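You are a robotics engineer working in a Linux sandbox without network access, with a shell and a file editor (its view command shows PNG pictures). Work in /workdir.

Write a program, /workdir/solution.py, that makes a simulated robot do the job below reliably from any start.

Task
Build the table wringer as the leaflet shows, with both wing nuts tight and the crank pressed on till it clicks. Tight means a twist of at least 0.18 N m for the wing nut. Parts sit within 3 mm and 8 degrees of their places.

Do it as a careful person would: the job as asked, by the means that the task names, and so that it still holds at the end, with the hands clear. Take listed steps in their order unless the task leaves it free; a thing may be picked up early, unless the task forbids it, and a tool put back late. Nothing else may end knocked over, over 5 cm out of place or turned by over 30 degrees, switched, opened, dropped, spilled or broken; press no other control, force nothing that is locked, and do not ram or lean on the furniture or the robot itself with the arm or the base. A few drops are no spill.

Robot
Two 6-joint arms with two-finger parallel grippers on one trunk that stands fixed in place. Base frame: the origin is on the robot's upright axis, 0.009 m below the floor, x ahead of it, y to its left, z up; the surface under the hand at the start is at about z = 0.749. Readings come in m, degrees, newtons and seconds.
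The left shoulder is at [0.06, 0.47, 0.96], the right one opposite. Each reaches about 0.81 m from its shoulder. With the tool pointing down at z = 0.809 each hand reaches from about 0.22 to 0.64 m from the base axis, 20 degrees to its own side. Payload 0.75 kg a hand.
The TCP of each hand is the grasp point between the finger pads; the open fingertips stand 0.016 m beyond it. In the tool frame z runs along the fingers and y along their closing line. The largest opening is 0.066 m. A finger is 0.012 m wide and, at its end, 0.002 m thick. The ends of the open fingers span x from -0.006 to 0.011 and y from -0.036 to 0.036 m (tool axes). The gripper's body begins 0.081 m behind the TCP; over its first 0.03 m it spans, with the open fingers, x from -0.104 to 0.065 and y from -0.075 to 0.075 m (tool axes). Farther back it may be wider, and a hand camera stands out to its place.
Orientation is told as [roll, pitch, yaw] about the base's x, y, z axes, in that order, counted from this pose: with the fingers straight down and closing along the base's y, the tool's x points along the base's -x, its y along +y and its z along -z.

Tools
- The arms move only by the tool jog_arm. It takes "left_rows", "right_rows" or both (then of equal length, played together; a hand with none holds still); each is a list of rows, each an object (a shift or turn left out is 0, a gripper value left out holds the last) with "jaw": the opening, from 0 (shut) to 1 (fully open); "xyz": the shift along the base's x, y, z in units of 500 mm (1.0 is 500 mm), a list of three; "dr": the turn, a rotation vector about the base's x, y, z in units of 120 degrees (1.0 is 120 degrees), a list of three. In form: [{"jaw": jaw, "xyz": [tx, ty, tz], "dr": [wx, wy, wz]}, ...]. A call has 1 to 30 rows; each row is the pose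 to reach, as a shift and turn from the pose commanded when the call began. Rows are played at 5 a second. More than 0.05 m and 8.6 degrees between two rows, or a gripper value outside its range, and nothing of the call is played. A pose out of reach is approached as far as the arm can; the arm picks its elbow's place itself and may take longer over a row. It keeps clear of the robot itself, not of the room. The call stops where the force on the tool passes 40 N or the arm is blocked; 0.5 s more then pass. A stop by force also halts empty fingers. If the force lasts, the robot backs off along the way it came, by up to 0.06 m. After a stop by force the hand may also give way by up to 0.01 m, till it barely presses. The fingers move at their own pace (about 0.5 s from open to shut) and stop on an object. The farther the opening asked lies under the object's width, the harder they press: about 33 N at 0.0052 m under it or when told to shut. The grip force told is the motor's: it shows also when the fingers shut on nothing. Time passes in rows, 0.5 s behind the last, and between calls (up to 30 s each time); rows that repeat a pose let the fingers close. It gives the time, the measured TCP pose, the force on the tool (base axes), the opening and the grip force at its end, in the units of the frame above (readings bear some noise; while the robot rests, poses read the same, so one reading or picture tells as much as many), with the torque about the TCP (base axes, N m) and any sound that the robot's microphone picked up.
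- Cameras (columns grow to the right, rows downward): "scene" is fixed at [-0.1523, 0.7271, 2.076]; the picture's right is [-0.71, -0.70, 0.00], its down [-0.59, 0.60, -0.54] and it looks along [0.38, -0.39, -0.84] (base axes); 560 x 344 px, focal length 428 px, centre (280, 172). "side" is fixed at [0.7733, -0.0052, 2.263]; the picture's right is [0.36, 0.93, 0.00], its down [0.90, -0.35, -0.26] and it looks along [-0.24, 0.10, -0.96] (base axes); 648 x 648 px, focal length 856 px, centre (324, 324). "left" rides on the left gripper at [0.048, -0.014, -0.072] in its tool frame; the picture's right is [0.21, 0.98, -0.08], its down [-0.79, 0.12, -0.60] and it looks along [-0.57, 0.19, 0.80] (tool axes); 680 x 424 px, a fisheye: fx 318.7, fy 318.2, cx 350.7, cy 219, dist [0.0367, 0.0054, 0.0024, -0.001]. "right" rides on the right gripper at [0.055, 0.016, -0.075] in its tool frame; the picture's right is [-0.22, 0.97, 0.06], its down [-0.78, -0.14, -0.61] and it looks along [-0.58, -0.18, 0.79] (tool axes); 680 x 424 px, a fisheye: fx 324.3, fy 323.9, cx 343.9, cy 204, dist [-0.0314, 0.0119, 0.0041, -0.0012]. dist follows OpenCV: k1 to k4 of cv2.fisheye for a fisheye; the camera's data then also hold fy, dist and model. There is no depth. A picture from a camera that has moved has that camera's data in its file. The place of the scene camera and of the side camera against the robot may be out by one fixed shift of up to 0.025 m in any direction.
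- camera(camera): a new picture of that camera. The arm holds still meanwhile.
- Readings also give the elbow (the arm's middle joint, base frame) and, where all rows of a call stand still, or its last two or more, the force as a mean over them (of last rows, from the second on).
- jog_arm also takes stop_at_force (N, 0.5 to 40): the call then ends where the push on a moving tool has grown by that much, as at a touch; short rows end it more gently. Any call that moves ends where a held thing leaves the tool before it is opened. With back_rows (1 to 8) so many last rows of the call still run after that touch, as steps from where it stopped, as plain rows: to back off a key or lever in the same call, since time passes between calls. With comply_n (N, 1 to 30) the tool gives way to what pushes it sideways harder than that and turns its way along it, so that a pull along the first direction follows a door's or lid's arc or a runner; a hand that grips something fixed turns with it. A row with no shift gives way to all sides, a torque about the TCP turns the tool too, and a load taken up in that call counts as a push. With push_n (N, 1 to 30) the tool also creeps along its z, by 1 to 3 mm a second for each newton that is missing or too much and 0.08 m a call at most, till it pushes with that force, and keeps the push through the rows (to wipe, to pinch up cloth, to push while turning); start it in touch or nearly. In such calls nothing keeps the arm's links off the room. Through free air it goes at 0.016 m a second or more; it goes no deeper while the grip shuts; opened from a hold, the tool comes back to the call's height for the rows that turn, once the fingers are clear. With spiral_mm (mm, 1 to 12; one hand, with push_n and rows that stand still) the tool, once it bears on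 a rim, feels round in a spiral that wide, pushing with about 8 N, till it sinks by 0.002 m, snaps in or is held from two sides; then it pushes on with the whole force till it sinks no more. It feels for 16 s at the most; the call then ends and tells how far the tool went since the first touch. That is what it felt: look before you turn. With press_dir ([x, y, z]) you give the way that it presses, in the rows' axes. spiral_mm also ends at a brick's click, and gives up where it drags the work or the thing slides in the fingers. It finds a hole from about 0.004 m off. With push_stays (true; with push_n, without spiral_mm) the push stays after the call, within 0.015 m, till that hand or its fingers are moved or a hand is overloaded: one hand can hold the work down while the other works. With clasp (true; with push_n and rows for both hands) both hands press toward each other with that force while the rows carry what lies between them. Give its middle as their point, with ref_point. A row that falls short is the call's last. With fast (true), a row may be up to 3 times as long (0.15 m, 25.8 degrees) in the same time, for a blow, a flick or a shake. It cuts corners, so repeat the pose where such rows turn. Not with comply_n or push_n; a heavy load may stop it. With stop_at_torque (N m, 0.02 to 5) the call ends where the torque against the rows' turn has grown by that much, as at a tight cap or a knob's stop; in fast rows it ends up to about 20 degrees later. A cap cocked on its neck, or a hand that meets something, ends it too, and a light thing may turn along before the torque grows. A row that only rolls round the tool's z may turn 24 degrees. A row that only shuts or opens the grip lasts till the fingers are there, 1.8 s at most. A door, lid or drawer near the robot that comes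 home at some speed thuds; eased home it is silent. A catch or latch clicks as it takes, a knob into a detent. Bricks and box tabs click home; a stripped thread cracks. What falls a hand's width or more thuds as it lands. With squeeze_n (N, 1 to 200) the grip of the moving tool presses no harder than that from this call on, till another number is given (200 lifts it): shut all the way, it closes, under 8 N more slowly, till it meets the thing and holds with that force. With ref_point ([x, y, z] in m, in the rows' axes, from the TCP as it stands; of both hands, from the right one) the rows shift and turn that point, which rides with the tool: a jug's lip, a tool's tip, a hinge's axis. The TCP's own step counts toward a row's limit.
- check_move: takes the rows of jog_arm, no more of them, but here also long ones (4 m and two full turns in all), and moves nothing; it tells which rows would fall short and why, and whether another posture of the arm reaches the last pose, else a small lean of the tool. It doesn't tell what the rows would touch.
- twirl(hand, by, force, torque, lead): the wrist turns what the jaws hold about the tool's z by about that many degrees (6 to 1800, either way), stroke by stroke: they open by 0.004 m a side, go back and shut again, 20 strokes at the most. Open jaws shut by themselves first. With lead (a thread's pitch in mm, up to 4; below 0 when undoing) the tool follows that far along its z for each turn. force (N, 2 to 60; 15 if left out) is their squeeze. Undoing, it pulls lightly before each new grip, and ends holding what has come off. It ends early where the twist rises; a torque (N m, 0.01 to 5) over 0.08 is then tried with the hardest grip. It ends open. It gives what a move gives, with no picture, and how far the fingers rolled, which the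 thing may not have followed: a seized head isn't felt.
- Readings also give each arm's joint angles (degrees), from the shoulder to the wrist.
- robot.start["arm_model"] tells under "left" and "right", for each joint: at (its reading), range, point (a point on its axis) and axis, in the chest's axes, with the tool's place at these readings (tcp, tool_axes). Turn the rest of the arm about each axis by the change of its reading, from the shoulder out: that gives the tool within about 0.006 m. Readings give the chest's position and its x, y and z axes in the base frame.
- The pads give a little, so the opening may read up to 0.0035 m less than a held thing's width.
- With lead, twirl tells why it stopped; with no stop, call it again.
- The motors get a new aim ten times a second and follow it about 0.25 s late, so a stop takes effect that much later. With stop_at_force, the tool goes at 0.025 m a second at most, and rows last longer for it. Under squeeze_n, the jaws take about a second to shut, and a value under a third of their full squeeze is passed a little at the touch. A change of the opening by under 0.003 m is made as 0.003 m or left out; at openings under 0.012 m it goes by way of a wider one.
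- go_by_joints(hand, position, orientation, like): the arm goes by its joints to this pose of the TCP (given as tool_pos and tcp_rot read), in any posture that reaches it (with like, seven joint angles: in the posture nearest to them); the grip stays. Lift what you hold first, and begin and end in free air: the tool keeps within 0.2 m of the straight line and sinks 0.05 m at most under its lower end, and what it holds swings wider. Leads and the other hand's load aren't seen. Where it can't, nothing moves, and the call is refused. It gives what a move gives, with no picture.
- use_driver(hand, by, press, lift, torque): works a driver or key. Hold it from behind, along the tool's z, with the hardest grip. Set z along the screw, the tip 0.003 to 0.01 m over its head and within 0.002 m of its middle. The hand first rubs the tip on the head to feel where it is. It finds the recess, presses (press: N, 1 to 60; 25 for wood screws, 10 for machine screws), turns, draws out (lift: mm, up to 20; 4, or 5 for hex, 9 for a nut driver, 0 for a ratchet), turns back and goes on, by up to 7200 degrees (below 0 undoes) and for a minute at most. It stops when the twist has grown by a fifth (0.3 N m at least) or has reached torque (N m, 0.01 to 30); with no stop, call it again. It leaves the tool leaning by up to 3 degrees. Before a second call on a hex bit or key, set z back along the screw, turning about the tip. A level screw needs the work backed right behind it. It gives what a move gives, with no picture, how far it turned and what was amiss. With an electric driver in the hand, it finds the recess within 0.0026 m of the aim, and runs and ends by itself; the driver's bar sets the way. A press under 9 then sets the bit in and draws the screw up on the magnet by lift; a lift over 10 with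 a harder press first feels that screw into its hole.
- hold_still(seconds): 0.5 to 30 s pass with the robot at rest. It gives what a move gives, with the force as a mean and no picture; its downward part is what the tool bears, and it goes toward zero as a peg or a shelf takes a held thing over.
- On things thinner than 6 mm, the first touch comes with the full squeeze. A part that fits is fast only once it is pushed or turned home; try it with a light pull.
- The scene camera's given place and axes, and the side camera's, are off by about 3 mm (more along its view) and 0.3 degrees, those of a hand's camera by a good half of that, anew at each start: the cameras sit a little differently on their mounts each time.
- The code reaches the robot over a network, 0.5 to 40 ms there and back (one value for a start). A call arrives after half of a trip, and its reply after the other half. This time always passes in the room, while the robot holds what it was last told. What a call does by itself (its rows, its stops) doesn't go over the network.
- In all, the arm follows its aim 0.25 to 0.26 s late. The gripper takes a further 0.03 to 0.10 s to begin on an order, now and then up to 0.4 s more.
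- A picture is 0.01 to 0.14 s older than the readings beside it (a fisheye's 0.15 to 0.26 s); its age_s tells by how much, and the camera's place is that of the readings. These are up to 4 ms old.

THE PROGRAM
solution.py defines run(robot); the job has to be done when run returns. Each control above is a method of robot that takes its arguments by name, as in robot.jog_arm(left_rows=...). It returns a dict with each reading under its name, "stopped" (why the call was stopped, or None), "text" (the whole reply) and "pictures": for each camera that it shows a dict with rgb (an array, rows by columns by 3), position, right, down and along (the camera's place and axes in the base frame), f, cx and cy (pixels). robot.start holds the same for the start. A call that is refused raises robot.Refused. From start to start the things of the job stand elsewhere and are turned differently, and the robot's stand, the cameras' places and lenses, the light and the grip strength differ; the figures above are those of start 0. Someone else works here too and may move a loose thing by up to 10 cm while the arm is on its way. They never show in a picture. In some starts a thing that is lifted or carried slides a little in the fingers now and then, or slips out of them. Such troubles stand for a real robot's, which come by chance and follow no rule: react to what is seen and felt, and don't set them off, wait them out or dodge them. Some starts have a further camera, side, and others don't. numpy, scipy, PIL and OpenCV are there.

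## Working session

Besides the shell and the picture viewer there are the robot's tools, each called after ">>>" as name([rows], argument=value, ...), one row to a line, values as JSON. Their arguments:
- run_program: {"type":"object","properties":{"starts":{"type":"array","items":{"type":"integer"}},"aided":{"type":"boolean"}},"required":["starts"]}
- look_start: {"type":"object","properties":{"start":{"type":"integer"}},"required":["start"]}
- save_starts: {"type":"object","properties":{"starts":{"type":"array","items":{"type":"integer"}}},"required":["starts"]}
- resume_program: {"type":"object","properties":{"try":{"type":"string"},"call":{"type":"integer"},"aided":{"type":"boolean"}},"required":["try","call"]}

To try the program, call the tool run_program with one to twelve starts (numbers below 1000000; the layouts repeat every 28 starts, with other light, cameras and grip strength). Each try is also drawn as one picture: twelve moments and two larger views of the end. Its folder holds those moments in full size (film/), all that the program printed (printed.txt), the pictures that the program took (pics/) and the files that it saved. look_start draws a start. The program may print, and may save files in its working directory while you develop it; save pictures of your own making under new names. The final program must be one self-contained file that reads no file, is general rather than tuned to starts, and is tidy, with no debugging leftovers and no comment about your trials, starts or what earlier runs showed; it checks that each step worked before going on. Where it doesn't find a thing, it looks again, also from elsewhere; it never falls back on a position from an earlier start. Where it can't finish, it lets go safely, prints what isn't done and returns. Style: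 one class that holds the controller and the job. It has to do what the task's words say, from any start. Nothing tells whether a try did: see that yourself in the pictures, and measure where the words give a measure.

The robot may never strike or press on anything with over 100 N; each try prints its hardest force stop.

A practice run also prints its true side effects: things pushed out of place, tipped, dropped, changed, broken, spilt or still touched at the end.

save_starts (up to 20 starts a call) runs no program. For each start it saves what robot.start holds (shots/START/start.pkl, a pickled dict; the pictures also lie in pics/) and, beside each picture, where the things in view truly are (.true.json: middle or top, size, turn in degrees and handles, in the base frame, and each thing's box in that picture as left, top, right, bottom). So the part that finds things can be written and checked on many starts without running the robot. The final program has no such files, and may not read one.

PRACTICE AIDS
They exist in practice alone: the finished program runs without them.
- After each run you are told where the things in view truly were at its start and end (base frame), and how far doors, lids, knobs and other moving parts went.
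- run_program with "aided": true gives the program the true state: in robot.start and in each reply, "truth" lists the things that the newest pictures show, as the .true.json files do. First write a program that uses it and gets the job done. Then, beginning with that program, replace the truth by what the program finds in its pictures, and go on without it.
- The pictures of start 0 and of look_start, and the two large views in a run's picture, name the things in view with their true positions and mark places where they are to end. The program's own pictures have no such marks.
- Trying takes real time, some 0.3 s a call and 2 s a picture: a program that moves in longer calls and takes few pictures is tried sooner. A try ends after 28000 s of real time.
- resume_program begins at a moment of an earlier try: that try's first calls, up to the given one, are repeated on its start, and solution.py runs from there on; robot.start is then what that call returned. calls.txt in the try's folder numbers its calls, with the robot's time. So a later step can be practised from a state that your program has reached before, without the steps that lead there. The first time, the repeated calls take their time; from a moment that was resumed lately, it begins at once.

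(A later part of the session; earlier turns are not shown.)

```bash
cd /workdir; cat src/c_parts.py
```

```text
# ---------------------------------------------------------------- the kit, in millimetres

PAINTS = ["none", "table", "green", "steel", "wood", "brass", "red", "cream", "grey", "white",
          "black", "mirror", "bore"]
SIDES = (1, -1)
CHEEK, STUD = 135.0, 21.5   # the slotted cheeks along the frame's x, their studs along its y
POST_TOP, STUD_TOP, SLOT_FLOOR, AXIS, HUB_END = 179.7, 206.0, 60.0, 81.5, 186.5
WEIGHTS = {"cream roller": 5.3, "grey roller": 5.2, "bar": 4.4, "brass block": 1.7, "crank": 0.8}   # N


def frame_solids():
    """The base with the pan's pocket, and two slotted cheeks that each bear a stud."""
    solids = [box(-155, 155, -68, 68, 0, 7, "green")]
    for end in SIDES:
        x0, x1 = end * CHEEK - 10, end * CHEEK + 10
        solids += [box(end * 101.5, end * 104.5, -49.5, 49.5, 7, 13, "green"),
                   box(-101.5, 101.5, end * 46.5, end * 49.5, 7, 13, "green"),
                   prism([(-62, 7), (62, 7), (31, 40), (-31, 40)], 0, x0, x1, "green"),
                   box(x0, x1, -6.75, 6.75, 40, SLOT_FLOOR, "green"),
                   lathe((end * CHEEK, STUD, 0), 2,
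                         [(POST_TOP, 3), (STUD_TOP - 1, 3), (STUD_TOP, 2)], "steel")]
        for s in SIDES:
            post = [(s * 6.75, 40), (s * 31, 40), (s * 31, 156), (s * 13, 156), (s * 6.75, 148)]
            solids += [prism(post, 0, x0, x1, "green"),
                       box(x0, x1, s * 13, s * 31, 156, POST_TOP, "green")]
    return solids


def pan_solids():
    def octagon(x, y, c):
        half = [(x, y - c), (x - c, y), (c - x, y), (-x, y - c)]
        return half + [(-a, -b) for a, b in half]
    outer, inner = octagon(100, 45, 3.5), octagon(97.5, 42.5, 2.5)
    walls = [prism([outer[i - 1], outer[i], inner[i], inner[i - 1]], 2, 0, 18, "white")
             for i in range(8)]
    return [prism(inner, 2, 0, 2, "white"), *walls]


def bearing_solids():
    ears = [box(a * 11.2, a * 15.7, b * 6, b * 17, 0, 20, "wood") for a in SIDES for b in SIDES]
    return [box(-15.7, 15.7, -6, 6, 0, 15.5, "wood"), *ears]


def roller_solids(paint, reach):
    return [lathe((0, 0, 0), 0, [(-109, 20), (109, 20)], paint),
            lathe((0, 0, 0), 0, [(-156, 5), (-109, 5)], "steel"),
            lathe((0, 0, 0), 0, [(109, 5), (reach, 5)], "steel")]


def block_solids():
    flanges = [box(s * 11.2, s * 15.7, -17, 17, 0, 34.5, "brass") for s in SIDES]
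    return [box(-11, 11, -6, 6, 0, 34.5, "brass"), *flanges,
            lathe((0, 0, 0), 2, [(34.5, 3), (46, 3)], "brass")]


def tube(radius, bore, height, paint):
    return [lathe((0, 0, 0), 2, [(0, radius), (height, radius)], paint),
            lathe((0, 0, 0), 2, [(-0.05, bore), (height + 0.05, bore)], "bore")]


def bar_solids(z=0):
    solids = [box(-115, 115, -16, 16, z, z + 14, "green")]
    for end in SIDES:
        solids += [box(end * 115, end * 155, -31, 31, z, z + 14, "green"),
                   lathe((end * CHEEK, STUD, z), 2, [(13, 4.25), (14.05, 4.25)], "black")]
    return solids


def nut_solids():
    wing = np.array([(6.5, 2.6), (12, 5.1), (18.8, 16.2), (18.6, 20.5), (13.8, 21.7), (6.5, 11.9)])
    wings = [prism(wing * (s, 1), 0, -1.85, 1.85, "mirror") for s in SIDES]
    return [*tube(7.85, 3.4, 12.5, "mirror"), *wings]


def crank_solids():
    return [lathe((0, 0, 0), 2, [(0, 13), (28, 13)], "green"), box(0, 64, -8, 8, 23, 28, "green"),
            lathe((56, 0, 0), 2, [(28, 8), (48, 10.5), (68, 11), (88, 8)], "red")]


def rest_solids():
    solids = [box(-130, 130, -4.2, 4.2, 0, 3, "wood")]
    for end in SIDES:
        solids.append(box(end * 130, end * 141, -58, 58, 0, 20, "wood"))
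        solids += [box(end * 130, end * 141, y - 2.5, y + 2.5, 20, 28, "wood")
                   for y in (-47.5, -25, 25, 47.5)]
    return solids


def leaflet_solids():
    return [prism([(-98, 0), (98, 0), (59, 272)], 0, -215, 215, "white")]


def finger_solids(opening, knuckles=False):
    """The two fingers in the tool's frame; they toe in, so they hold with their tips."""
    def section(side, z, x0, x1, y0, y1):
        return [(x, side * (opening / 2 + y), z)
                for x, y in ((x0, y0), (x1, y0), (x1, y1), (x0, y1))]
    solids = [loft(section(s, 16, -2.6, 7.6, 0, 2), section(s, -30, -18.8, 16.8, 4.5, 22), "black")
              for s in SIDES]
    if knuckles:
        for s in SIDES:
            knuckle = section(s, -44, -25, 26, 3, 31)
            solids += [loft(section(s, -30, -19, 17, 4, 22), knuckle, "black"),
                       loft(knuckle, section(s, -80, -37, 30, 3, 38), "black")]
    return solids


TIP = shift(2.5 * MM, 0, 12 * MM)   # where the fingertips hold, in the tool's frame
DOWN = np.diag([-1.0, 1.0, -1.0, 1.0])
LEANS = (0, 15, -15, 30, -30, 42, -42)


def pinches(point, across, width, leans=LEANS, seating=45, cost=0.0, room=7):
    """Grips at a point, closing along the y of across, from either side and at several leans.

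    Those that lean by no more than seating also serve to put the part into the wringer.
    """
    return [Record(point=np.array(point, float), width=width, room=room, seats=abs(lean) <= seating,
                   turn=across @ ry(lean) @ rz(side) @ DOWN, cost=cost)
            for lean in leans for side in (0, 180)]


def sized(grips, scale):
    """Grips as tool poses in the part's axes, in metres."""
    return [Record(pose=shift(*grip.point * scale * MM) @ grip.turn @ inv(TIP), seats=grip.seats,
                   width=grip.width * scale * MM, cost=grip.cost,
                   opening=(grip.width * scale + 2 * grip.room) * MM) for grip in grips]


def grips_for(name):
    """The ways in which the fingers may take a kind of thing."""
    about = (*LEANS, 52, -52, 90, -90, 132, -132)
    if name == "frame":
        return [grip for s in SIDES for grip in pinches((CHEEK, s * 19, 128), rz(90), 20, room=9)]
    if name == "pan":
        return [*(grip for x in (-16, 0, 16)
                  for grip in pinches((x, 43.8, 12), SAME, 2.5, seating=15, cost=abs(x) / 50)),
                *pinches((98.8, 0, 9), rz(90), 2.5, seating=-1, cost=4)]
    if "roller" in name:
        return [grip for x in (-9, 0, 9)
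                for grip in pinches((x, 0, -6), SAME, 40, LEANS, 15, abs(x) / 20)]
    if name == "bar":
        return [grip for x in (-25, 0, 25) for slant in (0, 13, -13)
                for grip in pinches((x, 0, 9 if slant else 7.5), rx(slant), 32, room=6,
                                    seating=20 - abs(x), cost=(abs(x) + abs(slant)) / 6)]
    if name == "bearing":
        return [*pinches((0, 0, 10), rz(90), 31, about, 15),
                *pinches((13, 0, 10), SAME, 34, about, -1, 1.5)]
    if name == "brass block":
        return [*pinches((0, 0, 22), rz(90), 31, about, 30),
                *pinches((13, 0, 20), SAME, 34, about, -1, 2)]
    if name == "buffer":
        return pinches((0, 0, 9.7), SAME, 21, about[:11], 15)
    if name == "wing nut":
        leans = (*LEANS[1:], *(s * lean for lean in (52, 65, 80, 95, 115, 135) for s in SIDES))
        return [*pinches((0, 0, 11), SAME, 36.5, (0,), room=6),
                *pinches((0, 0, 15.5), SAME, 36.5, leans, -1, room=6)]
    if name == "crank":
        hub = [(10, 0, (0, -20)), (8, 0, (15,)), (9, 15, (0, 20)), (7.5, 15, (27,)), (7, 15, (34,))]
        handle = [(62, roll, (0, 20, 35)) for roll in (0, 20, -20)]
        grips = [grip for s in SIDES
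                 for x, width, cost, places in ((0, 26, 0, hub), (56, 21.7, 3, handle))
                 for z, roll, leans in places
                 for grip in pinches((x, 0, z), rz(-s * roll) @ rx(s * 90) @ rz(s * 90), width,
                                     leans, cost=cost, room=6)]
        for grip in grips:   # it goes on by its hub, with the hand leaning away from the wringer
            grip.seats = grip.point[0] == 0 and grip.turn[2, 2] < -0.4
        return grips
    return []


def lugs_for(name):
    """Further grips that do not lift a large part, but serve to slide it."""
    if name == "bar":
        return [grip for x in SIDES for y in SIDES for grip in pinches((x * CHEEK, y * 26, 7.5), rz(90), 40)]
    if name == "pan":
        walls = [*((x, 43.8, 0) for x in range(-80, 81, 40)), (98.8, 30, -90), (98.8, -30, -90)]
        return [grip for x, y, yaw in walls for slant in (0, 20, 35)
                for grip in pinches((x, y, 12), rz(yaw) @ rx(-slant), 2.5, cost=slant / 8)]
    return [grip for x in (-85, 0, 85) for grip in pinches((x, 0, -6), SAME, 40)] if "roller" in name else []


def clamp_paths(scale):
    """From either side, the open tool's way astride the crank's cheek and hub.

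    It ends with the inner fingertip on the shaft.
    """
    way = MM * np.array([(-5, -62, 28), (-5, -52, 22), (-5, -44, 16), (-5, -38, 12), (-5, -24, 9),
                         (0, -22, 8), (0, 2, 5), (0, 0, 0)])
    return np.array([shift(*(way * [1, side, 1] + np.array([CHEEK - 10, 0, 85.5]) * scale * MM).T)
                     @ rx(65 * side) @ ry(2) @ rz(-95 * side) @ DOWN
                     @ shift(2.6 * MM, side * OPEN / 2, -16 * MM) for side in SIDES])


def twins_of(name, period, scale):
    """The turns after which a thing looks and works the same."""
    twins = [rz(yaw) for yaw in range(0, 360, period)]
    if "roller" in name:
        twins = [twin @ rx(roll) for roll in (0, 14, -14, 28, -28) for twin in twins]
    if name == "buffer":
        twins += [shift(z=19.5 * MM * scale) @ rx(180) @ twin for twin in twins[::6]]
    return np.array(twins)


def make_kinds(scale):
    """The kinds of things at the kit's scale.

    A kind looks the same after a turn by its period about its z; it lies on the table in one of
    its lies, usually the first, with some wobble in height, roll and pitch; a roller's rest perches
    it a little higher. Its marks are the solids that tell its two ends apart; its clarity is low if
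    it may mirror the dark hand.
    """
    def kind(name, solids, count, period, turns=(SAME,), wobble=(1.5, 0.4, 0.4), perch=0, marks=()):
        small = max(norm(item.corners).max() for item in solids) < 60
        form, lies = shape(solids, scale, 1.5 if small else 4), []
        for turn in turns:
            corners = apply(turn, form.corners)
            centre = (corners.min(0) + corners.max(0)) / 2 * (not perch)
            lies.append(shift(*-centre[:2], perch * scale * MM - corners[:, 2].min()) @ turn)
        return name, Record(name=name, form=form, count=count, period=period, lies=lies,
                            wobble=wobble, small=small, grips=sized(grips_for(name), scale),
                            lugs=sized(lugs_for(name), scale), twins=twins_of(name, period, scale),
                            weight=WEIGHTS.get(name, 0) * scale ** 3,
                            marks=shape(marks, scale, 1.5) if marks else None,
                            clarity=0.7 if name == "brass block" else 1)

    frame, bar = frame_solids(), bar_solids()
    return dict([
        kind("frame", frame, 1, 360, marks=[item for item in frame if item.paint == "steel"]),
        kind("leaflet", leaflet_solids(), 1, 360, wobble=(2, 2, 0.5)),
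        kind("bar", bar, 1, 360, marks=[item for item in bar if item.paint == "black"]),
        kind("grey roller", roller_solids("grey", 156), 1, 180, wobble=(3, 0.01, 1), perch=5),
        kind("pan", pan_solids(), 1, 180),
        kind("cream roller", roller_solids("cream", 180), 1, 360, wobble=(3, 0.01, 1), perch=5,
             marks=[lathe((0, 0, 0), 0, [(160, 5), (180, 5)], "steel")]),
        kind("rest", rest_solids(), 1, 180),
        kind("crank", crank_solids(), 1, 360, ry(4.5) @ rx(np.array([87.7, -87.7])), (1.5, 2, 2)),
        kind("buffer", tube(11, 4.3, 19.5, "red"), 2, 30, (SAME, ry(90))),
        kind("brass block", block_solids(), 2, 180, (SAME, rx(90), ry(90))),
        kind("bearing", bearing_solids(), 2, 180, (SAME, rx(90), ry(90), rx(180))),
        kind("wing nut", nut_solids(), 2, 180, (ry(95), SAME), (1.5, 8, 3)),
    ])
```

```bash
cd /workdir/dev; cat lib.py; cat rs; ls ../runs/075_start261 | head -30; ls ../runs/075_start261/pics | wc -l; ./lo 075_start261 800 860 | cut -c1-200
```

```text
import sys,time,glob,os,re
from util import *
SRC=''.join(open(f).read() for f in sorted(glob.glob('/workdir/src/*.py'))); open('/tmp/all.py','w').write(SRC); exec(compile(SRC,'/tmp/all.py','exec'))
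np.set_printoptions(suppress=True,precision=2,linewidth=200)
def tr(L,name):
    out=[]
    for r in L:
        for t in r['truth']:
            if name in t['name'] and not any(norm(np.subtract(t['centre'],u['centre']))<.004 for u in out): out.append(t)
    return out
def tpose(o): return shift(*o['centre'][:2],o['foot_top_z'][0])@rz(o['yaw'])
def draw(v,items,z=2,crop=None,gam=.7,others=()):
    im=zoom((255*(v.rgb[...,::-1]/255.)**gam).astype(np.uint8),z); c=(340*z,212*z)
    for n,(form,T) in enumerate(items):
        o=edges_in(v,form,T,list(others)+[it for m,it in enumerate(items) if m!=n],1.5)
        for p in o.pixels: cv2.circle(im,tuple(np.round((p+.5)*z-.5).astype(int).tolist()),1 if z>=2 else 0,[(255,0,255),(255,255,0),(0,0,255)][n%3],-1)
        if n==0: c=project(v.lens,apply(inv(v.pose)@T,form.centre))*z
    return cv2.getRectSubPix(im,crop,(float(c[0]),float(c[1]))) if crop else im
def label(im,t): cv2.putText(im,t,(3,14),0,.45,(0,0,0),3); cv2.putText(im,t,(3,14),0,.45,(255,255,255),1); return im
def loadrun(pat,ck='end'):
    d=sorted(glob.glob('/workdir/runs/'+pat))[-1]; J=WringerJob.__new__(WringerJob); J.__dict__.update(pickle.load(open(sorted(glob.glob(d+'/ck_%s*'%ck))[-1],'rb')))
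    V,seen=pickle.load(open(d+'/views.pkl','rb')); J.dir=d; J.setbacks=0; J.reserved=[]
    for h in HANDS:
        F=sorted(glob.glob(d+'/pics/*%s*.png'%h),key=lambda f:[int(a) for a in re.findall(r'\d+',os.path.basename(f))]); W=[v for v in V if v.hand==h]
        for v,f in zip(W,F[len(F)-len(W):]): v.file=f
    J.kinds=make_kinds(J.scale); WringerJob.trace=lambda *a:None
    for t in J.things:
        if t.kind.name in STAGES or t is J.frame: t.kind=J.kinds[t.kind.name]
    return J,V,seen
def dev(J,v):
    if v.rgb is None: v.rgb=np.ascontiguousarray(cv2.imread(v.file)[...,::-1])
    return J.develop(v)
def topview(J,S,st=.003):
    x,y=np.mgrid[.95:.12:-st,1.0:-.75:-st]; im=np.ascontiguousarray((np.exp(mosaic(S,np.dstack([x,y,0*x+J.table]))[0])-8).astype(np.uint8)[...,::-1]); px=lambda p:(round((1.0-p[1])/st),round((.95-p[0])/st))
    cv2.polylines(im,[np.array([px(apply(J.plot,[a*.35,b*.7,0])) for a,b in((1,1),(1,-1),(-1,-1),(-1,1))])],True,(0,0,255),1)
    for t in J.things:
        if t.pose is not None:
            cv2.polylines(im,[cv2.convexHull(np.array([px(p) for p in corners_of(t)]))],True,(255,0,255),1)
            if getattr(t.kind,'small',0): cv2.putText(im,t.kind.name[:2],px(middle(t)+[0,-.025,0]),0,.4,(255,0,0),1)
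    return im
PAL=np.float32([(0,0,0),(90,90,90),(0,200,0),(255,0,255),(20,70,130),(0,220,255),(0,0,255),(200,255,200),(255,120,0),(255,255,255),(60,0,0)])
def oddsim(v): return np.clip(v.odds/255.@PAL,0,255).astype(np.uint8)

def plan(J,st=.003):
    im=np.full((int(.83/st),int(1.75/st),3),230,np.uint8); px=lambda p:(round((1.0-p[1])/st),round((.95-p[0])/st))
    cv2.polylines(im,[np.array([px(apply(J.plot,[a*.35,b*.7,0])) for a,b in((1,1),(1,-1),(-1,-1),(-1,1))])],True,(0,0,255),1)
    for s in SHOULDER.values(): cv2.circle(im,px(s),int(.55/st),(0,160,0),1)
    for t in J.things:
        if t.pose is not None:
            cv2.polylines(im,[cv2.convexHull(np.array([px(p) for p in corners_of(t)]))],True,(255,0,255),1)
            cv2.putText(im,t.kind.name[:2],px(middle(t)),0,.4,(255,0,0),1)
    return im
#!/bin/bash
# dev/rs STEPS TOW run/ck ... : builds a resuming solution
cd /workdir; s=$1; t=$2; shift 2; L=""; for a in "$@"; do f=$(ls runs/${a%%/*}/ck_${a##*/}_*.pkl | head -1); L="$L'/workdir/$f',"; echo $f; done
echo "RESUME=[$L]; STEPS=$s; TOW=$t" > /tmp/rs.py; dev/mk dev/harness.py /tmp/rs.py dev/xr.py
calls.txt
ck_bar1_603.pkl
ck_bear-1_391.pkl
ck_bear1_371.pkl
ck_bras-1_512.pkl
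ck_bras1_476.pkl
ck_buff-1_568.pkl
ck_buff1_547.pkl
ck_crea1_428.pkl
ck_end_1816.pkl
ck_find_0.pkl
ck_grey1_455.pkl
ck_meas_331.pkl
ck_pan1_343.pkl
ck_plac_60.pkl
ck_wing-1_783.pkl
ck_wing1_624.pkl
film
film.png
moves.txt
out.txt
pics
printed.txt
solution.py
v0032.jpg
v0034.jpg
v0036.jpg
v0038.jpg
v0040.jpg
v0042.jpg
1346
 0 0 == checkpoint find cpu 1
Done: finding the parts.
Done: placing the frame.
Done: measuring the frame.
Done: pan.
Done: bearing.
Done: bearing.
Done: cream roller.
Done: grey roller.
Done: brass block.
Done: brass block.
Done: buffer.
Done: buffer.
Done: bar.
Setback: the fingers missed its boss.
Done: wing nut.
 800 1212 LEG wing left cost 0.1 at [347.9 41.1 760.1] tilt 0 seat
 803 1218 lying wing s24 w19 n91 [4.4 1.6 -0.6 -0.5 6.1 -18.2] 
 803 1218 SETBACK it has moved [fit_part>advance>grasp]
Setback: it has moved.
 805 1222 LEG wing left cost 0.1 at [353.6 42.6 760.9] tilt 6 seat
 807 1226 lying wing s24 w23 n97 [0.2 2.2 -0.1 0.1 1.3 -1 ] 
 809 1228 lying wing s24 w24 n110 [-3 0.3 1 2.5 14.7 -1.5] 
 812 1232 grasp wing [1.6 0.6 0.1 -0.1 -0.1 0.2] 
 815 1234 load wing s19 w14 n85 [0.5 0.2 -0.7 -0.3 -3.6 1.3] dw -2.7
 817 1241 load wing s19 w14 n85 [0.2 0.2 -0.5 -0.2 -0.6 0.9] dw -2.7
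 817 1241 frame frame s60 w53 n360 [-1.4 0.3 -1.2 0.3 -0.4 0 ] 
 817 1241 lineup wing [0.3 0.6 14.5 -1 0 0 ] 
 819 1242 load wing s26 w23 n85 [0.2 0.3 -0.6 -0.3 -1.1 1.1] dw -2.7
 819 1242 frame frame s59 w50 n357 [-1.1 0.4 -0.9 0.4 -0.4 0 ] 
 819 1242 lineup wing [-0.1 0.2 -0.9 -1.5 -0.3 0 ] 
 820 1246 STOP jog_arm stopped in row 9 (left hand): the held thing left the tool; the commanded pose is now the measured one
 820 1246 SETBACK it has slipped out of the fingers [line>follow>follow]
Setback: it has slipped out of the fingers.
 826 1254 frame frame s70 w71 n63 [0 -0.4 -0.1 0 0 0 ] 
 826 1254 nut wing s8 w9 n110 [-1.4 0 -1 0 0 63 ] 
 826 1254 SETBACK it is not on its stud [persist>fit_part>tighten]
Setback: it is not on its stud.
Setback: no hand can get at it.
Setback: it is nowhere to be seen.
Setback: it is nowhere to be seen.
Setback: it is nowhere to be seen.
Setback: it is nowhere to be seen.
Setback: no hand can get at it.
Setback: it is nowhere to be seen.
Setback: no hand can get at it.
Setback: no hand can get at it.
Setback: no hand can get at it.
Setback: no hand can get at it.
Setback: it is nowhere to be seen.
Setback: no hand can get at it.
Setback: it is nowhere to be seen.
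Setback: it is nowhere to be seen.
Setback: no hand can get at it.
Setback: no hand can get at it.
Setback: no hand can get at it.
Setback: it is nowhere to be seen.
Setback: it is nowhere to be seen.
Setback: it is nowhere to be seen.
Setback: no hand can get at it.
Stopped at wing nut: no hand can get at it Not done: wing nut, crank, centring the rollers
```

```bash
cd /workdir; cat src/f_plan.py
```

```text
# ---------------------------------------------------------------- room on the table

CELL, MAP_CORNER, MAP_SIZE = 2.5 * MM, np.array([-0.1, -1.0]), np.array([460, 880])
MARGINS = np.array([1.5, 4, 7, 12, 20, 32]) * MM


def level(pose, height):
    """The pose with the same place and heading that stands upright at a height."""
    return shift(*pose[:2, 3], height) @ rz(heading(pose[:3, 0]))


def grid(step, height):
    x, y = np.mgrid[0.17:0.9:step, -0.85:1.1:step]
    return np.dstack([x, y, np.full_like(x, height)])


def ring(millimetres, count):
    return millimetres * MM * rz(np.linspace(90, 450, count, endpoint=False))[:, :2, 0]


def middle(thing):
    return apply(thing.pose, thing.kind.form.centre)


def corners_of(thing):
    return apply(thing.pose, thing.kind.form.corners)


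def arms_length(poses):
    """How far, seen from above, poses lie from the nearer shoulder."""
    return np.min([norm(poses[..., :2, 3] - place[:2]) for place in SHOULDER.values()], 0)


def berth(points, corners):
    """How far, seen from above, points lie outside the hull of some corners."""
    sides = ConvexHull(corners[:, :2]).equations
    return (points[..., :2] @ sides[:, :2].T + sides[:, 2]).max(-1)


def sketch(form, count=60):
    """A few points spread over a shape's edges."""
    points = np.vstack([form.corners, form.points, form.rims[:, :3] - form.rims[:, 6:7] * [0, 0, 1]
                        * np.abs(form.rims[:, 3:4])])
    chosen, far = [], norm(points - form.centre)
    while len(chosen) < count and far.max() > 0.011:
        chosen.append(points[far.argmax()])
        far = np.minimum(far if len(chosen) > 1 else np.inf, norm(points - chosen[-1]))
    return np.array(chosen)


def cells_of(points):
    return np.clip((points[..., :2] - MAP_CORNER) / CELL + 0.5, 0, MAP_SIZE - 1).astype(np.int32)


def relief(bodies, table):
    """Heights of the table, the robot's stand and the bodies, widened by each of the margins."""
    x, y = MAP_CORNER[:, None, None] + CELL * np.mgrid[:MAP_SIZE[0], :MAP_SIZE[1]]
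    heights = np.where((x < 0.18) & (np.abs(y) < 0.64), 0.85, table).astype(np.float32)
    heights[np.hypot(x - 0.06, np.abs(y) - 0.47) < 0.085] = 1.0
    for form, pose in bodies:
        cells = cells_of(apply(pose, form.corners))
        area = tuple(slice(a, b + 1) for a, b in zip(cells.min(0), cells.max(0)))
        eye = apply(pose, form.centre) + [0, 0, 60]
        beams = unit(np.dstack([x[area], y[area], 0 * x[area] + table]).reshape(-1, 3) - eye)
        top = eye[2] + cast(form, apply(inv(pose), eye), beams @ pose[:3, :3])[0] * beams[:, 2]
        top = np.where(top > table, np.maximum(top, table + 6 * MM), table)
        heights[area] = np.maximum(heights[area], top.reshape(x[area].shape))
    discs = [np.uint8(np.hypot(*np.mgrid[-13:14, -13:14]) <= m / CELL + 0.5) for m in MARGINS]
    return Record(table=table, tops=np.dstack([cv2.dilate(heights, disc) for disc in discs])
                  .reshape(-1, len(MARGINS)))


def headroom(ground, points):
    """For each set of points and each margin, the least height above the relief."""
    cells = cells_of(points)
    tops = ground.tops[cells[..., 0] * MAP_SIZE[1] + cells[..., 1]]
    return (points[..., 2:].astype(np.float32) - tops).min(-2)


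def clearance(ground, points):
    """For each set of points, by how many of the margins it is clear of the relief."""
    return (headroom(ground, points) > 0.8 * MARGINS).sum(-1)


# ---------------------------------------------------------------- grips and routes

def finger_points(opening):
    sections = [(16, -2.6, 7.6, 0, 2), (8, -5.4, 9.2, 1, 5.5), (0, -8.2, 10.8, 1.5, 9),
                (-12, -12.5, 13.2, 3, 14), (-30, -19, 17, 4, 22), (-44, -25, 26, 3, 31),
                (-62, -31, 28, 3, 35)]
    return np.array([(x, side * (opening / MM / 2 + y), z) for z, x0, x1, y0, y1 in sections
                     for side in SIDES for x, y in ((x0, y0), (x0, y1), (x1, y0), (x1, y1),
                                                    ((x0 + x1) / 2, y1))]) * MM


def palm_points():
    across = np.interp(np.linspace(-108, 72, 9), [-108, -45, 45, 72], [32, 77, 77, 36])
    points = [(x, y, -60) for x in (32, 51, 70) for y in (-34, -12, 12, 34)]
    for x, half in zip(np.linspace(-108, 72, 9), across):
        points += [(x, y, -78) for y in np.linspace(-half, half, round(half / 11) + 1)]
        points += [(x, side * half, z) for side in SIDES for z in (-112, -145)]
    return np.array(points) * MM


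def prod_poses():
    """Poses in which a corner of the shut fingertips pushes on a shaft's end, clear of the cheek.

    The end lies at the origin and faces along x.
    """
    tools = np.array([rz(way) @ rx(lean) @ rz(roll) @ DOWN for way in range(-10, 191, 10)
                      for lean in (40, 50, 60, 70) for roll in range(-180, 1, 30)])
    tips = apply_each(tools, MM * np.array([(x, y, 16) for x in (-2.6, 7.6) for y in (-1.5, 1.5)]))
    corners = tips[np.arange(len(tips)), tips[..., 0].argmin(1)]
    tools = shift(*-(corners + (tips.mean(1) - corners) * [0, 0.25, 0.25]).T) @ tools
    for points, face, width in ((finger_points(0), -0.005, 0.042), (PALM, 0.012, 0.052)):
        x, y, _ = apply_each(tools, points).T
        tools = tools[((x > face) | (np.abs(y) > width)).all(0)]
    return tools


PALM = palm_points()
PRODS = prod_poses()
NO_WAY = Record(cost=np.inf, stop=None)


def arm_points(tools, joints):
    """Points on the gripper's body and under the forearm."""
    waist, slope = np.radians(joints[..., 0]), np.radians(joints[..., 1] + joints[..., 2])
    along = np.stack([np.cos(waist) * np.sin(slope), np.sin(waist) * np.sin(slope), np.cos(slope)], -1)
    aside = np.stack([-np.sin(waist), np.cos(waist), 0 * waist], -1)
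    axes = np.stack([along, aside, np.cross(aside, along)], -2)
    forearm = np.array([(-back, y, 0.04) for back in np.arange(0, 0.23, 0.028) for y in (-0.03, 0, 0.03)])
    wrist = apply_each(tools, np.array([[0, 0, -HAND]]))
    return np.concatenate([apply_each(tools, PALM), wrist + forearm @ axes], -2)


def effort(arm, tools, opening, ground, rise=0.04, weight=0):
    """How awkward it is for an arm to bring its tool to each pose; infinite where it cannot."""
    joints = solve(arm, tools)
    room = np.minimum(leeway(joints), leeway(solve(arm, shift(z=rise) @ tools)) + 2)
    cost = np.where(room > 0, 4 * np.exp(-np.maximum(room, 0) / 6) + 2 * (1 + tools[..., 2, 2]), np.inf)
    cost += np.maximum([2 * (joints[..., 1] - 64), (np.abs(joints[..., 3]) - 105) / 5,
                        (26 - joints[..., 4]) / 3], 0).sum(0)
    if weight:
        spare = payload(joints) - weight
        cost += np.where(spare > -0.3, 40 * np.exp(-3 * np.maximum(spare, -0.3)), np.inf)
    can = np.isfinite(cost)
    fingers = headroom(ground, apply_each(tools[can], finger_points(opening))) > -1.5 * MM
    cost[can] += np.array([np.inf, 3, 1, 0.3, 0, 0, 0])[fingers.sum(-1)]
    can = np.isfinite(cost)
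    body = clearance(ground, arm_points(tools[can], joints[can]))
    cost[can] += np.array([np.inf, 8, 3, 1.2, 0.4, 0, 0])[body]
    return cost


def grip_efforts(arms, kind, poses, ground, rise=0.04, share=1.0):
    """Efforts by arm, grip, pose and twin for bearing a share of a thing's weight at some poses."""
    twins, weight = np.reshape(poses, (-1, 1, 4, 4)) @ kind.twins, share * kind.weight
    return np.array([[effort(arm, twins @ grip.pose, grip.opening, ground, rise, weight) + grip.cost
                      + slant_cost(kind, twins @ grip.pose) for grip in kind.grips] for arm in arms])


def slant_cost(kind, tools):
    """The fingers close level, unless they hold something round."""
    round_thing = "roller" in kind.name or kind.name == "crank"
    return np.where(round_thing | (np.abs(tools[..., 2, 1]) < 0.25), 0, np.inf)


def relay(arms, thing, stops, final, ground, later, must_stop):
    """The first leg of the easiest way to get a thing into a grip from which it can be seated.

    final holds the effort of seating by arm and grip; on the way the thing may be put down at
    any of the stops, for another grip or the other arm.
    """
    here, roller = grip_efforts(arms, thing.kind, thing.pose, ground), "roller" in thing.kind.name
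    if roller:   # at a pinch, it is drawn nearer until it rises
        here = np.minimum(here, grip_efforts(arms, thing.kind, thing.pose, ground, share=0.85) + 30)
    here = here[:, :, 0] + thing.grudges
    onward = final + (np.inf if must_stop else 0)
    if (here.min(-1) + onward).min() > 9:
        there = grip_efforts(arms, thing.kind, stops.poses, later)
        if roller:
            ends = grip_efforts(arms, thing.kind, stops.poses[:len(stops.poses) // 5], later, 0.02, 0)
            there = np.maximum(there, ends[:, :, stops.settles])
        holding, least = final, there.min(-1)
        for _ in range(4):
            lying_there = (least + holding[..., None]).min((0, 1))[stops.settles]
            through = least + lying_there + stops.costs + 5
            holding = np.minimum(final, through.min(-1, initial=np.inf))
        onward = np.minimum(onward, through.min(-1, initial=np.inf))
    total = here + onward[..., None]
    a, g, t = np.unravel_index(total.argmin(), total.shape)
    if np.isinf(total.min()):
        return NO_WAY
    leg = Record(arm=arms[a], grip=thing.kind.grips[g], twin=thing.kind.twins[t], choice=(a, g),
                 stop=None, lifts=True, cost=total.min())
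    if must_stop or onward[a, g] < final[a, g]:
        i = through[a, g].argmin()
        twin = thing.kind.twins[there[a, g, i].argmin()]
        leg.stop, leg.settled = stops.poses[i] @ twin, stops.poses[stops.settles[i]]
    return leg


def odd_pinch(arms, thing, ground):
    """The easiest way to pinch a small thing about its middle, whichever way it is turned."""
    points, best = apply(thing.pose, sketch(thing.kind.form)), NO_WAY
    boss = {"wing nut": (0, 0, 0.007), "crank": (0, 0, 0.013)}.get(thing.kind.name)
    centre = apply(thing.pose, boss or thing.kind.form.centre)
    points = points[norm(points - centre) < 0.036]
    dice = np.random.default_rng(thing.failures)   # after a failure, it tries another way
    for yaw in range(0, 360, 10):
        extent = apply(rz(-yaw), points - centre)[:, 1]
        opening = min(np.ptp(extent) + 0.009, OPEN)
        tools = (shift(*centre) @ rz(yaw) @ shift(y=(extent.min() + extent.max()) / 2)
                 @ ry(np.arange(-55, 56, 5)) @ DOWN @ inv(TIP))
        for arm in arms:
            costs = effort(arm, tools, opening, ground, 0.02) + 30 * opening
            costs += dice.uniform(0, min(thing.failures // 2, 3), len(tools))
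            if costs.min() < best.cost:
                grip = Record(pose=inv(thing.pose) @ tools[costs.argmin()], width=None, opening=opening)
                best = Record(arm=arm, grip=grip, twin=SAME, stop=None, lifts=True, cost=costs.min())
    return best


def slide_leg(arms, thing, ground, plot):
    """A way to slide a large part by one of its lugs to where it can be lifted by its middle."""
    kind, legs = thing.kind, [NO_WAY]
    steps = [np.append(rz(way)[:3, 0] * length, [0, 0, turn]) for way in range(0, 360, 15)
             for length in (0.03, 0.06, 0.1, 0.15) for turn in (0, 0.5, -0.5)]
    paths = np.array([[moved(thing.pose, t * step) for t in (0.2, 0.4, 0.6, 0.8, 1)] for step in steps])
    points = apply_each(paths, sketch(kind.form)) * [1, 1, 0] + [0, 0, ground.table]
    free = (headroom(ground, points)[:, 1:, 0] > -0.005).all(1) & within(points[:, -1], plot, -0.02).all(1)
    stops = paths[free, -1]
    onward = (np.minimum(grip_efforts(arms, kind, stops, ground).min((0, 1, 3)), 100 * arms_length(stops))
              + norm((stops - thing.pose)[:, :3] * [2, 0, 0, 5]).sum(1)
              + 5 * ~within(points[free, -1], plot, 0).all(1))
    dice, lugs = np.random.default_rng(thing.failures), np.array([lug.pose for lug in kind.lugs])
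    for arm, twin in ((arm, twin) for arm in arms for twin in kind.twins):
        here = effort(arm, thing.pose @ twin @ lugs, kind.lugs[0].opening, ground, 0.01)
        here += [lug.cost + dice.uniform(0, min(thing.failures // 2, 3)) for lug in kind.lugs]
        for lug, cost in ((kind.lugs[i], here[i]) for i in np.argsort(here)[:12]):
            costs = cost + onward + effort(arm, stops @ twin @ lug.pose, lug.opening, ground, 0.01)
            legs += [Record(arm=arm, grip=lug, twin=twin, stop=stop @ twin, settled=stop, lifts=False,
                            cost=cost) for stop, cost in zip(stops, costs) if np.isfinite(cost)]
    return min(legs, key=lambda leg: leg.cost)


def free_stops(kind, ground, plot, lies=1, count=1000):
    """Poses on the bare table in which a thing may be put down, most of them between the arms.

    Each settles into one of them: a nut rights itself, and a roller is slid on along its axis.
    """
    dice, roller = np.random.default_rng(0), "roller" in kind.name
    x, y, yaw, luck = dice.uniform([0.2, -0.5, 0, 0], [0.75, 1, 360, 1], (40 * count, 4)).T
    nearer, farther = (np.hypot(x - 0.06, np.abs(y) + side * 0.47) for side in (-1, 1))
    keep = (nearer < 0.66) & ((farther < 0.7) | (luck < (0.12 if kind.small or roller else 1)))
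    order = np.argsort(roller * np.where(luck < 0.015, 0, nearer + farther)[keep], kind="stable")
    places = (shift(x[keep], y[keep], ground.table) @ rz(yaw[keep]))[order]
    lies = [shift(z=kind.form.high[2])] if roller else kind.lies[:lies + (kind.name in ("crank", "wing nut"))]
    points = np.vstack([apply(lie, sketch(kind.form)) for lie in lies]) * [1, 1, 0]

    def costs_at(places):
        spread = apply_each(places, np.vstack([points, points[:24] * [1, 0.2, 0]]))
        free = (headroom(ground, spread) > -2 * MM).sum(1) * within(spread, plot, 0.04 * kind.small).all(1)
        costs = (6 - free) * 0.7 + 20 * np.maximum(arms_length(places) - 0.56, 0)
        return np.where(free >= 4 + kind.small, costs, np.inf)

    places = places[np.isfinite(costs_at(places))][:count * (1 + roller) // len(kind.twins) // len(lies)]
    landings = [(lie, 0, i) for i, lie in enumerate(lies)]
    if kind.name == "wing nut":
        landings += [(shift(z=abs(lean) / 8 * MM) @ ry(lean), (lean / 12) ** 2, 1)
                     for lean in (10, -10, 18, -18)]
    if roller:
        landings += [(shift(x) @ lies[0], 8 + costs_at(places @ shift(x)), 0)
                     for x in (0.13, -0.13, 0.18, -0.18)]
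    return Record(poses=np.vstack([places @ lie for lie, _, _ in landings]),
                  costs=np.hstack([costs_at(places) + cost for _, cost, _ in landings]),
                  settles=np.hstack([np.arange(len(places)) + i * len(places) for _, _, i in landings]))


def raised(arm, joints, height):
    """The posture with the tool that much higher, drawn in as far as the arm's reach demands."""
    if not height:
        return joints
    pose = shift(z=height) @ forward(arm.name, joints)
    wrist = pose[:3, 3] - HAND * pose[:3, 2] - SHOULDER[arm.name]
    most = np.sqrt(max(0.598 ** 2 - wrist[2] ** 2, 0.01))
    pose[:2, 3] -= unit(wrist[:2]) * max(0, norm(wrist[:2]) - most)
    return np.clip(postures(arm.name, pose), JOINT_LOW, JOINT_HIGH)


def way_off(arm, tool, ground):
    """The direction in which a tool best leaves a pose: back along itself, or else more upwards."""
    ways = unit(np.linspace(-tool[:3, 2], [0, 0, 1], 4))
    tools = np.array([shift(*ways.T * far) @ tool for far in (0.025, 0.05, 0.075)])
    clear = clearance(ground, arm_points(tools, solve(arm, tools))).min(0)
    return ways[np.minimum(clear, 4).argmax()]


def safest_route(arm, goal, carried, ground):
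    """Postures from the arm's aim to the goal that keep the hand and its load off the relief.

    It also gives the clearance of each step.
    """
    heights = (0, 0.04, 0.1, 0.17, 0.26)
    ups, downs = ([raised(arm, joints, height) for height in heights
                   if not height or forward(arm.name, joints)[2, 3] + height < ground.table + 0.42]
                  for joints in (arm.aim, goal))

    def leg(a, b):
        path = np.linspace(a, b, 2 + int(norm((b - a) * [1, 1, 0.6, 0.4, 0.4, 0.3]) / 1.5))
        tools = biased(arm.name, arm.bias, path)
        points = np.concatenate([apply_each(tools, carried), arm_points(tools, path)], 1)
        clear = clearance(ground, points)
        risk = np.array([400, 60, 25, 10, 4, 2, 1])[clear]
        return Record(cost=(risk[1:] + risk[:-1]) @ norm(np.diff(points, axis=0)).max(1),
                      path=path[1:], clear=clear[1:])

    climbs, descents = ([leg(a, b) for a, b in zip(ups, ups[1:])],
                        [leg(b, a) for a, b in zip(downs, downs[1:])])
    legs = min(([*climbs[:i], leg(ups[i], downs[j]), *descents[:j][::-1]]
                for i, j in np.ndindex(len(ups), len(downs))),
               key=lambda legs: sum(leg.cost for leg in legs))
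    return np.vstack([arm.aim, *(leg.path for leg in legs)]), np.hstack([leg.clear for leg in legs])


# ---------------------------------------------------------------- the parts' seats

# The parts in the leaflet's order, and how many millimetres short of its seat each is lined up,
# enters, and is let go.
STAGES = {"pan": (14, 6, 0), "bearing": (127, 119.7, 62), "cream roller": (111, 91, 0),
          "grey roller": (71, 51, 0), "brass block": (62, 55, 0), "buffer": (26, 11.5, 0),
          "bar": (33, 26.3, 0), "wing nut": (19, 12.3, 0), "crank": (45.5, 21.5, 5)}


def seat_of(name, end, scale):
    """Where a part belongs, in the frame's axes; end tells which cheek it goes to."""
    x, y, z = {"pan": (0, 0, 7), "bearing": (CHEEK, 0, SLOT_FLOOR), "cream roller": (0, 0, AXIS),
               "grey roller": (0, 0, AXIS + 40), "brass block": (CHEEK, 0, 124.7),
               "buffer": (CHEEK, 0, 159.5), "bar": (0, 0, POST_TOP),
               "wing nut": (CHEEK, STUD, POST_TOP + 14), "crank": (158.5, 0, AXIS)}[name]
    return shift(*np.array([x * end, y, z]) * scale * MM) @ ry(90 * (name == "crank"))


def turns_at_seat(name):
    """The turns about its own z that a part is free to have at its seat."""
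    return rz(np.arange(0, 360, 15)) if name in ("wing nut", "crank") else SAME[None]


def swing_cost(cranks):
    """Let go with its handle high, a crank that is not yet home would swing off."""
    return 12 * np.maximum(cranks[..., 2, 0] + 0.7, 0)


def short_of(name, seat, distance):
    """The pose in which a part has that far left to go to its seat, in the frame's axes."""
    return (shift(x=distance) if name == "crank" else shift(z=distance)) @ seat


def misfit(name, pose, place):
    """The gap from a place to a part's pose in the frame's axes, but for the turn that is free."""
    if name in ("pan", "bearing", "brass block", "bar"):
        return gap(pose, place)
    axis = 0 if "roller" in name else 2
    return np.append((pose - place)[:3, 3], np.cross(place[:3, axis], pose[:3, axis]))


def sits(kind, error):
    if kind.name == "pan":   # anywhere in its pocket, but not with an edge on the rim
        highest = error[2] + np.abs(error[3:5]) @ kind.form.high[1::-1]
        return norm(error[:2]) < 3.2 * MM and highest < 3.5 * MM
    along = 2.6 if "roller" in kind.name else 5   # slots, pegs and studs leave the others little play
    return norm(error[:3] / [along, 5, 3.5]) < MM and norm(error[3:]) < np.radians(7)
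```

```bash
cd /workdir/dev; grep -n "DECK" ../src/*.py | head; cat harness.py | head -120
```

```text
../src/g_move.py:24:DECK = 10.5 * MM    # just over the frame's base and the floor of its pan
../src/h_look.py:148:                view.clear = bare_field(view, self.plot, self.table + DECK, others)
../src/h_look.py:169:        return np.append(point[:2], self.table + DECK * (berth(point, corners_of(self.frame)) < 0))
../src/h_look.py:296:            places += [apply(self.frame.pose, [0.07 * x, 0.015 * y, DECK]) for x in SIDES for y in SIDES]
../src/h_look.py:300:                for height in (0, DECK) if outside < 0.1 else (0,):

import sys,pickle,traceback,os,copy
np.set_printoptions(suppress=True,linewidth=220,precision=1)
class Spy:
    def __init__(s,r): s.r=r; s.n=0; s.start=r.start; s.Refused=r.Refused; s.truth={}; s.last=r.start; s.seen=[]; s.t=r.start.get('time_s',0); s.keep(r.start)
    def keep(s,o):
        if o.get('truth'): s.now=o['truth']; s.seen.append((s.n,o['truth']))
    def __getattr__(s,name):
        f=getattr(s.r,name)
        def g(**k):
            if s.n>globals().get("CAP",1900): raise RuntimeError("cap")
            s.n+=1; o=f(**k); s.keep(o); s.last=o; s.t=o.get('time_s',s.t)
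            if o.get('stopped'): log('  STOP',name,o['stopped'])
            for l in o.get('text','').split('\n'):
                if any(w in l for w in('sound','hear','click','thud','crack','microph')) or (name=='twirl' or 'push_n' in k) and not l.startswith(('left_','right_','chest','time')): log('  TEXT',l)
            return o
        return g
def log(*a): print('%4d %4.0f'%(SPY.n,SPY.t),*a,flush=True)
def angle(a,b): return float(np.degrees(np.arccos(np.clip(unit(a)@unit(b),-1,1))))
def six(g): return (np.asarray(g)*[1e3,1e3,1e3,57.3,57.3,57.3]).round(1)
def state(J): return {k:v for k,v in J.__dict__.items() if k not in('robot','reply')}
def checkpoint(J,name):
    pickle.dump(state(J),open('ck_%s_%d.pkl'%(name,SPY.n),'wb')); log('== checkpoint',name,'cpu %.0f'%time.process_time())
def raw(v): return Record(hand=v.hand,lens=v.lens,joints=v.joints,rgb=v.rgb,width=v.width,n=getattr(v,'n',0))
VIEWS=[]
_snap=WringerJob.snap
def snap(J,arm):
    v=_snap(J,arm); v.n=SPY.n; r=raw(v); r.rgb=None; r.things=[(t.kind.name,t.pose) for t in J.things]; r.hold=getattr(arm,'hold',None) if arm.load else None; r.load=arm.load and arm.load.kind.name; r.bias=arm.bias; VIEWS.append(r); return v
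WringerJob.snap=snap
def trace(J,what,view,thing,x):
    if what=='step': checkpoint(J,x[0].split()[0][:4]+(str(x[-1]) if len(x)>2 else '')); return
    if what=='setback': log('SETBACK',x,'['+'>'.join(f.name for f in traceback.extract_tb(sys.exc_info()[2])[-3:])+']'); return
    n=thing.kind.name[:5]
    if what=='width': return
    if what=='leg':
        T=thing.pose@x.twin@x.grip.pose; log('LEG',n,x.arm.name,'cost %.1f'%x.cost,'at',middle(thing)*1e3,'tilt %.0f'%angle(T[:3,2],[0,0,-1]),'odd' if not x.grip.width else 'seat' if x.stop is None else x.stop[:3,3]*1e3); return
    if view is None: log(' ',what,n,six(x),true_rel(J,thing) if what=='SEAT' else crank_rel(J) if what[:4] in('feel','prod','clam') else ''); return
    a=J.arms[view.hand]; old=a.tool@a.hold if what=='load' else thing.pose; new=nearest_twin(thing.kind,x.pose,old); B=inv(a.tool@TIP)
    log(' ',what,n,'s%.0f w%.0f n%d'%(x.score*100,x.weakest*100,x.count),six(gap(B@new@inv(old)@inv(B),SAME) if what=='load' else gap(new,old)),'dw %.1f'%((a.width-a.grip.width)*1e3) if what=='load' else '')
    z=2; im=cv2.resize((255*(view.rgb[...,::-1]/255.)**.8).astype(np.uint8),None,fx=z,fy=z,interpolation=cv2.INTER_CUBIC) if getattr(view,'im',None) is None else view.im; view.im=im
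    for p in edges_in(view,thing.kind.form,x.pose,J.bodies(thing),2.5).pixels: cv2.circle(im,tuple(np.round((p+.5)*z-.5).astype(int).tolist()),1,(255,255,0) if what=='frame' else (255,0,255),-1)
    cv2.imwrite('v%04d.jpg'%view.n,im,[1,80])
WringerJob.trace=trace
_follow=WringerJob.follow; MOVES=open('moves.txt','w')
def follow(J,arm,path,*a,**k):
    q=arm.joints; r=_follow(J,arm,path,*a,**k); T=biased(arm.name,arm.bias,path[-1]); B=inv(rz(path[-1][0]))
    print(SPY.n,sys._getframe(1).f_code.co_name,sys._getframe(2).f_code.co_name,len(path),'dq',path[-1]-q,'eq',arm.joints-path[-1],'err',six(gap(B@arm.tool,B@T)),'sag',arm.sag,'q',arm.joints,'lag',(arm.joints-postures(arm.name,arm.command))*10,arm.name,k.get('free',True),file=MOVES,flush=True); return r
WringerJob.follow=follow
TN={'frame':'frame','leaflet':'leaflet','bar':'top bar','pan':'drip','grey roller':'grey top','cream roller':'cream','rest':'rest','crank':'crank','buffer':'buffer','brass block':'brass','wing nut':'nut','bearing':'bearing'}
def true_rel(J,t):
    T=[o for _,x in SPY.seen for o in x]
    if not T: return ''
    f=[o for o in T if 'frame' in o['name']][-1]; F=shift(*f['centre'][:2],f['foot_top_z'][0])@rz(heading(J.frame.pose[:3,0])); S=seat_of(t.kind.name,t.end,J.scale); c=apply(S,t.kind.form.centre)
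    O=[o for o in SPY.now if TN[t.kind.name] in o['name']]
    if not O: return 'unseen'
    o=min(O,key=lambda o:norm(apply(inv(F),np.array(o['centre']))-c)); return '%s tilt %s yaw %s z %s'%((apply(inv(F),np.array(o['centre']))-c)*1e3,o['tilt'],o['yaw'],o['foot_top_z'])
def crank_rel(J):
    T=[o for _,x in SPY.seen for o in x]
    if not T: return ''
    L=lambda n:[o for o in T if n in o['name']][-1]; f=L('frame'); F=inv(shift(*f['centre'][:2],f['foot_top_z'][0])@rz(heading(J.frame.pose[:3,0]))); P=lambda n:apply(F,np.array(L(n)['centre']))*1e3; k=J.scale
    c=P('crank'); r=P('cream')[0]-12*k
    return 'T eng %.1f yz %s tilt %d cream %.1f grey %.1f'%(180*k+r-c[0]+44*k,c[1:]-[0,80.5*k],L('crank')['tilt'],r,P('grey top')[0])
def run(robot):
    global SPY
    sys.stdout=open('out.txt','w'); SPY=Spy(robot)
    if 'RESUME' in globals():
        J=WringerJob.__new__(WringerJob); J.robot=SPY; r=robot.start if 'left_tool_pos' in robot.start else SPY.hold_still(seconds=0.5)
        C=[(f,pickle.load(open(f,'rb'))) for f in RESUME]
        f,c=min(C,key=lambda c:sum(norm(c[1]['arms'][h].joints-postures(h,read_tool(r,h))) for h in HANDS)); J.frame_astray=False; J.setbacks=0; J.reserved=[]; J.__dict__.update(c); J.note(r); SPY.n+=int(f[:-4].split('_')[-1]); log('resumed',f)
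        if hasattr(J,'kinds'):
            J.kinds=make_kinds(J.scale)
            for t in J.things:
                if t.kind.name in STAGES or t is J.frame: t.kind=J.kinds[t.kind.name]; t.grudges=0
        if 'fixup' in globals(): fixup(J)
    else: J=WringerJob(SPY)
    try: main(J)
    except Exception: traceback.print_exc(file=sys.stdout)
    finally:
        checkpoint(J,'end'); pickle.dump((VIEWS,SPY.seen),open('views.pkl','wb')); sys.stdout.flush()
```

```bash
cd /workdir/dev; ./tl 075_start261 819 826; ./nz 075_start261 815 830 wing | tail -8
```

```text
815 [553 345 967] yaw -40.0 tilt 0 foot 0
815 [352  40 800] yaw -107.0 tilt 37 foot -177
816 [467 618 997] yaw -3.0 tilt 14 foot 26
818 [467 618 982] yaw -3.0 tilt 14 foot 10
819 [467 618 981] yaw -3.0 tilt 14 foot 10
820 [462 625 990] yaw -5.0 tilt 121 foot 11
822 [460 609 969] yaw 1.0 tilt 39 foot -7
823 [460 600 967] yaw 1.0 tilt 0 foot 0
```

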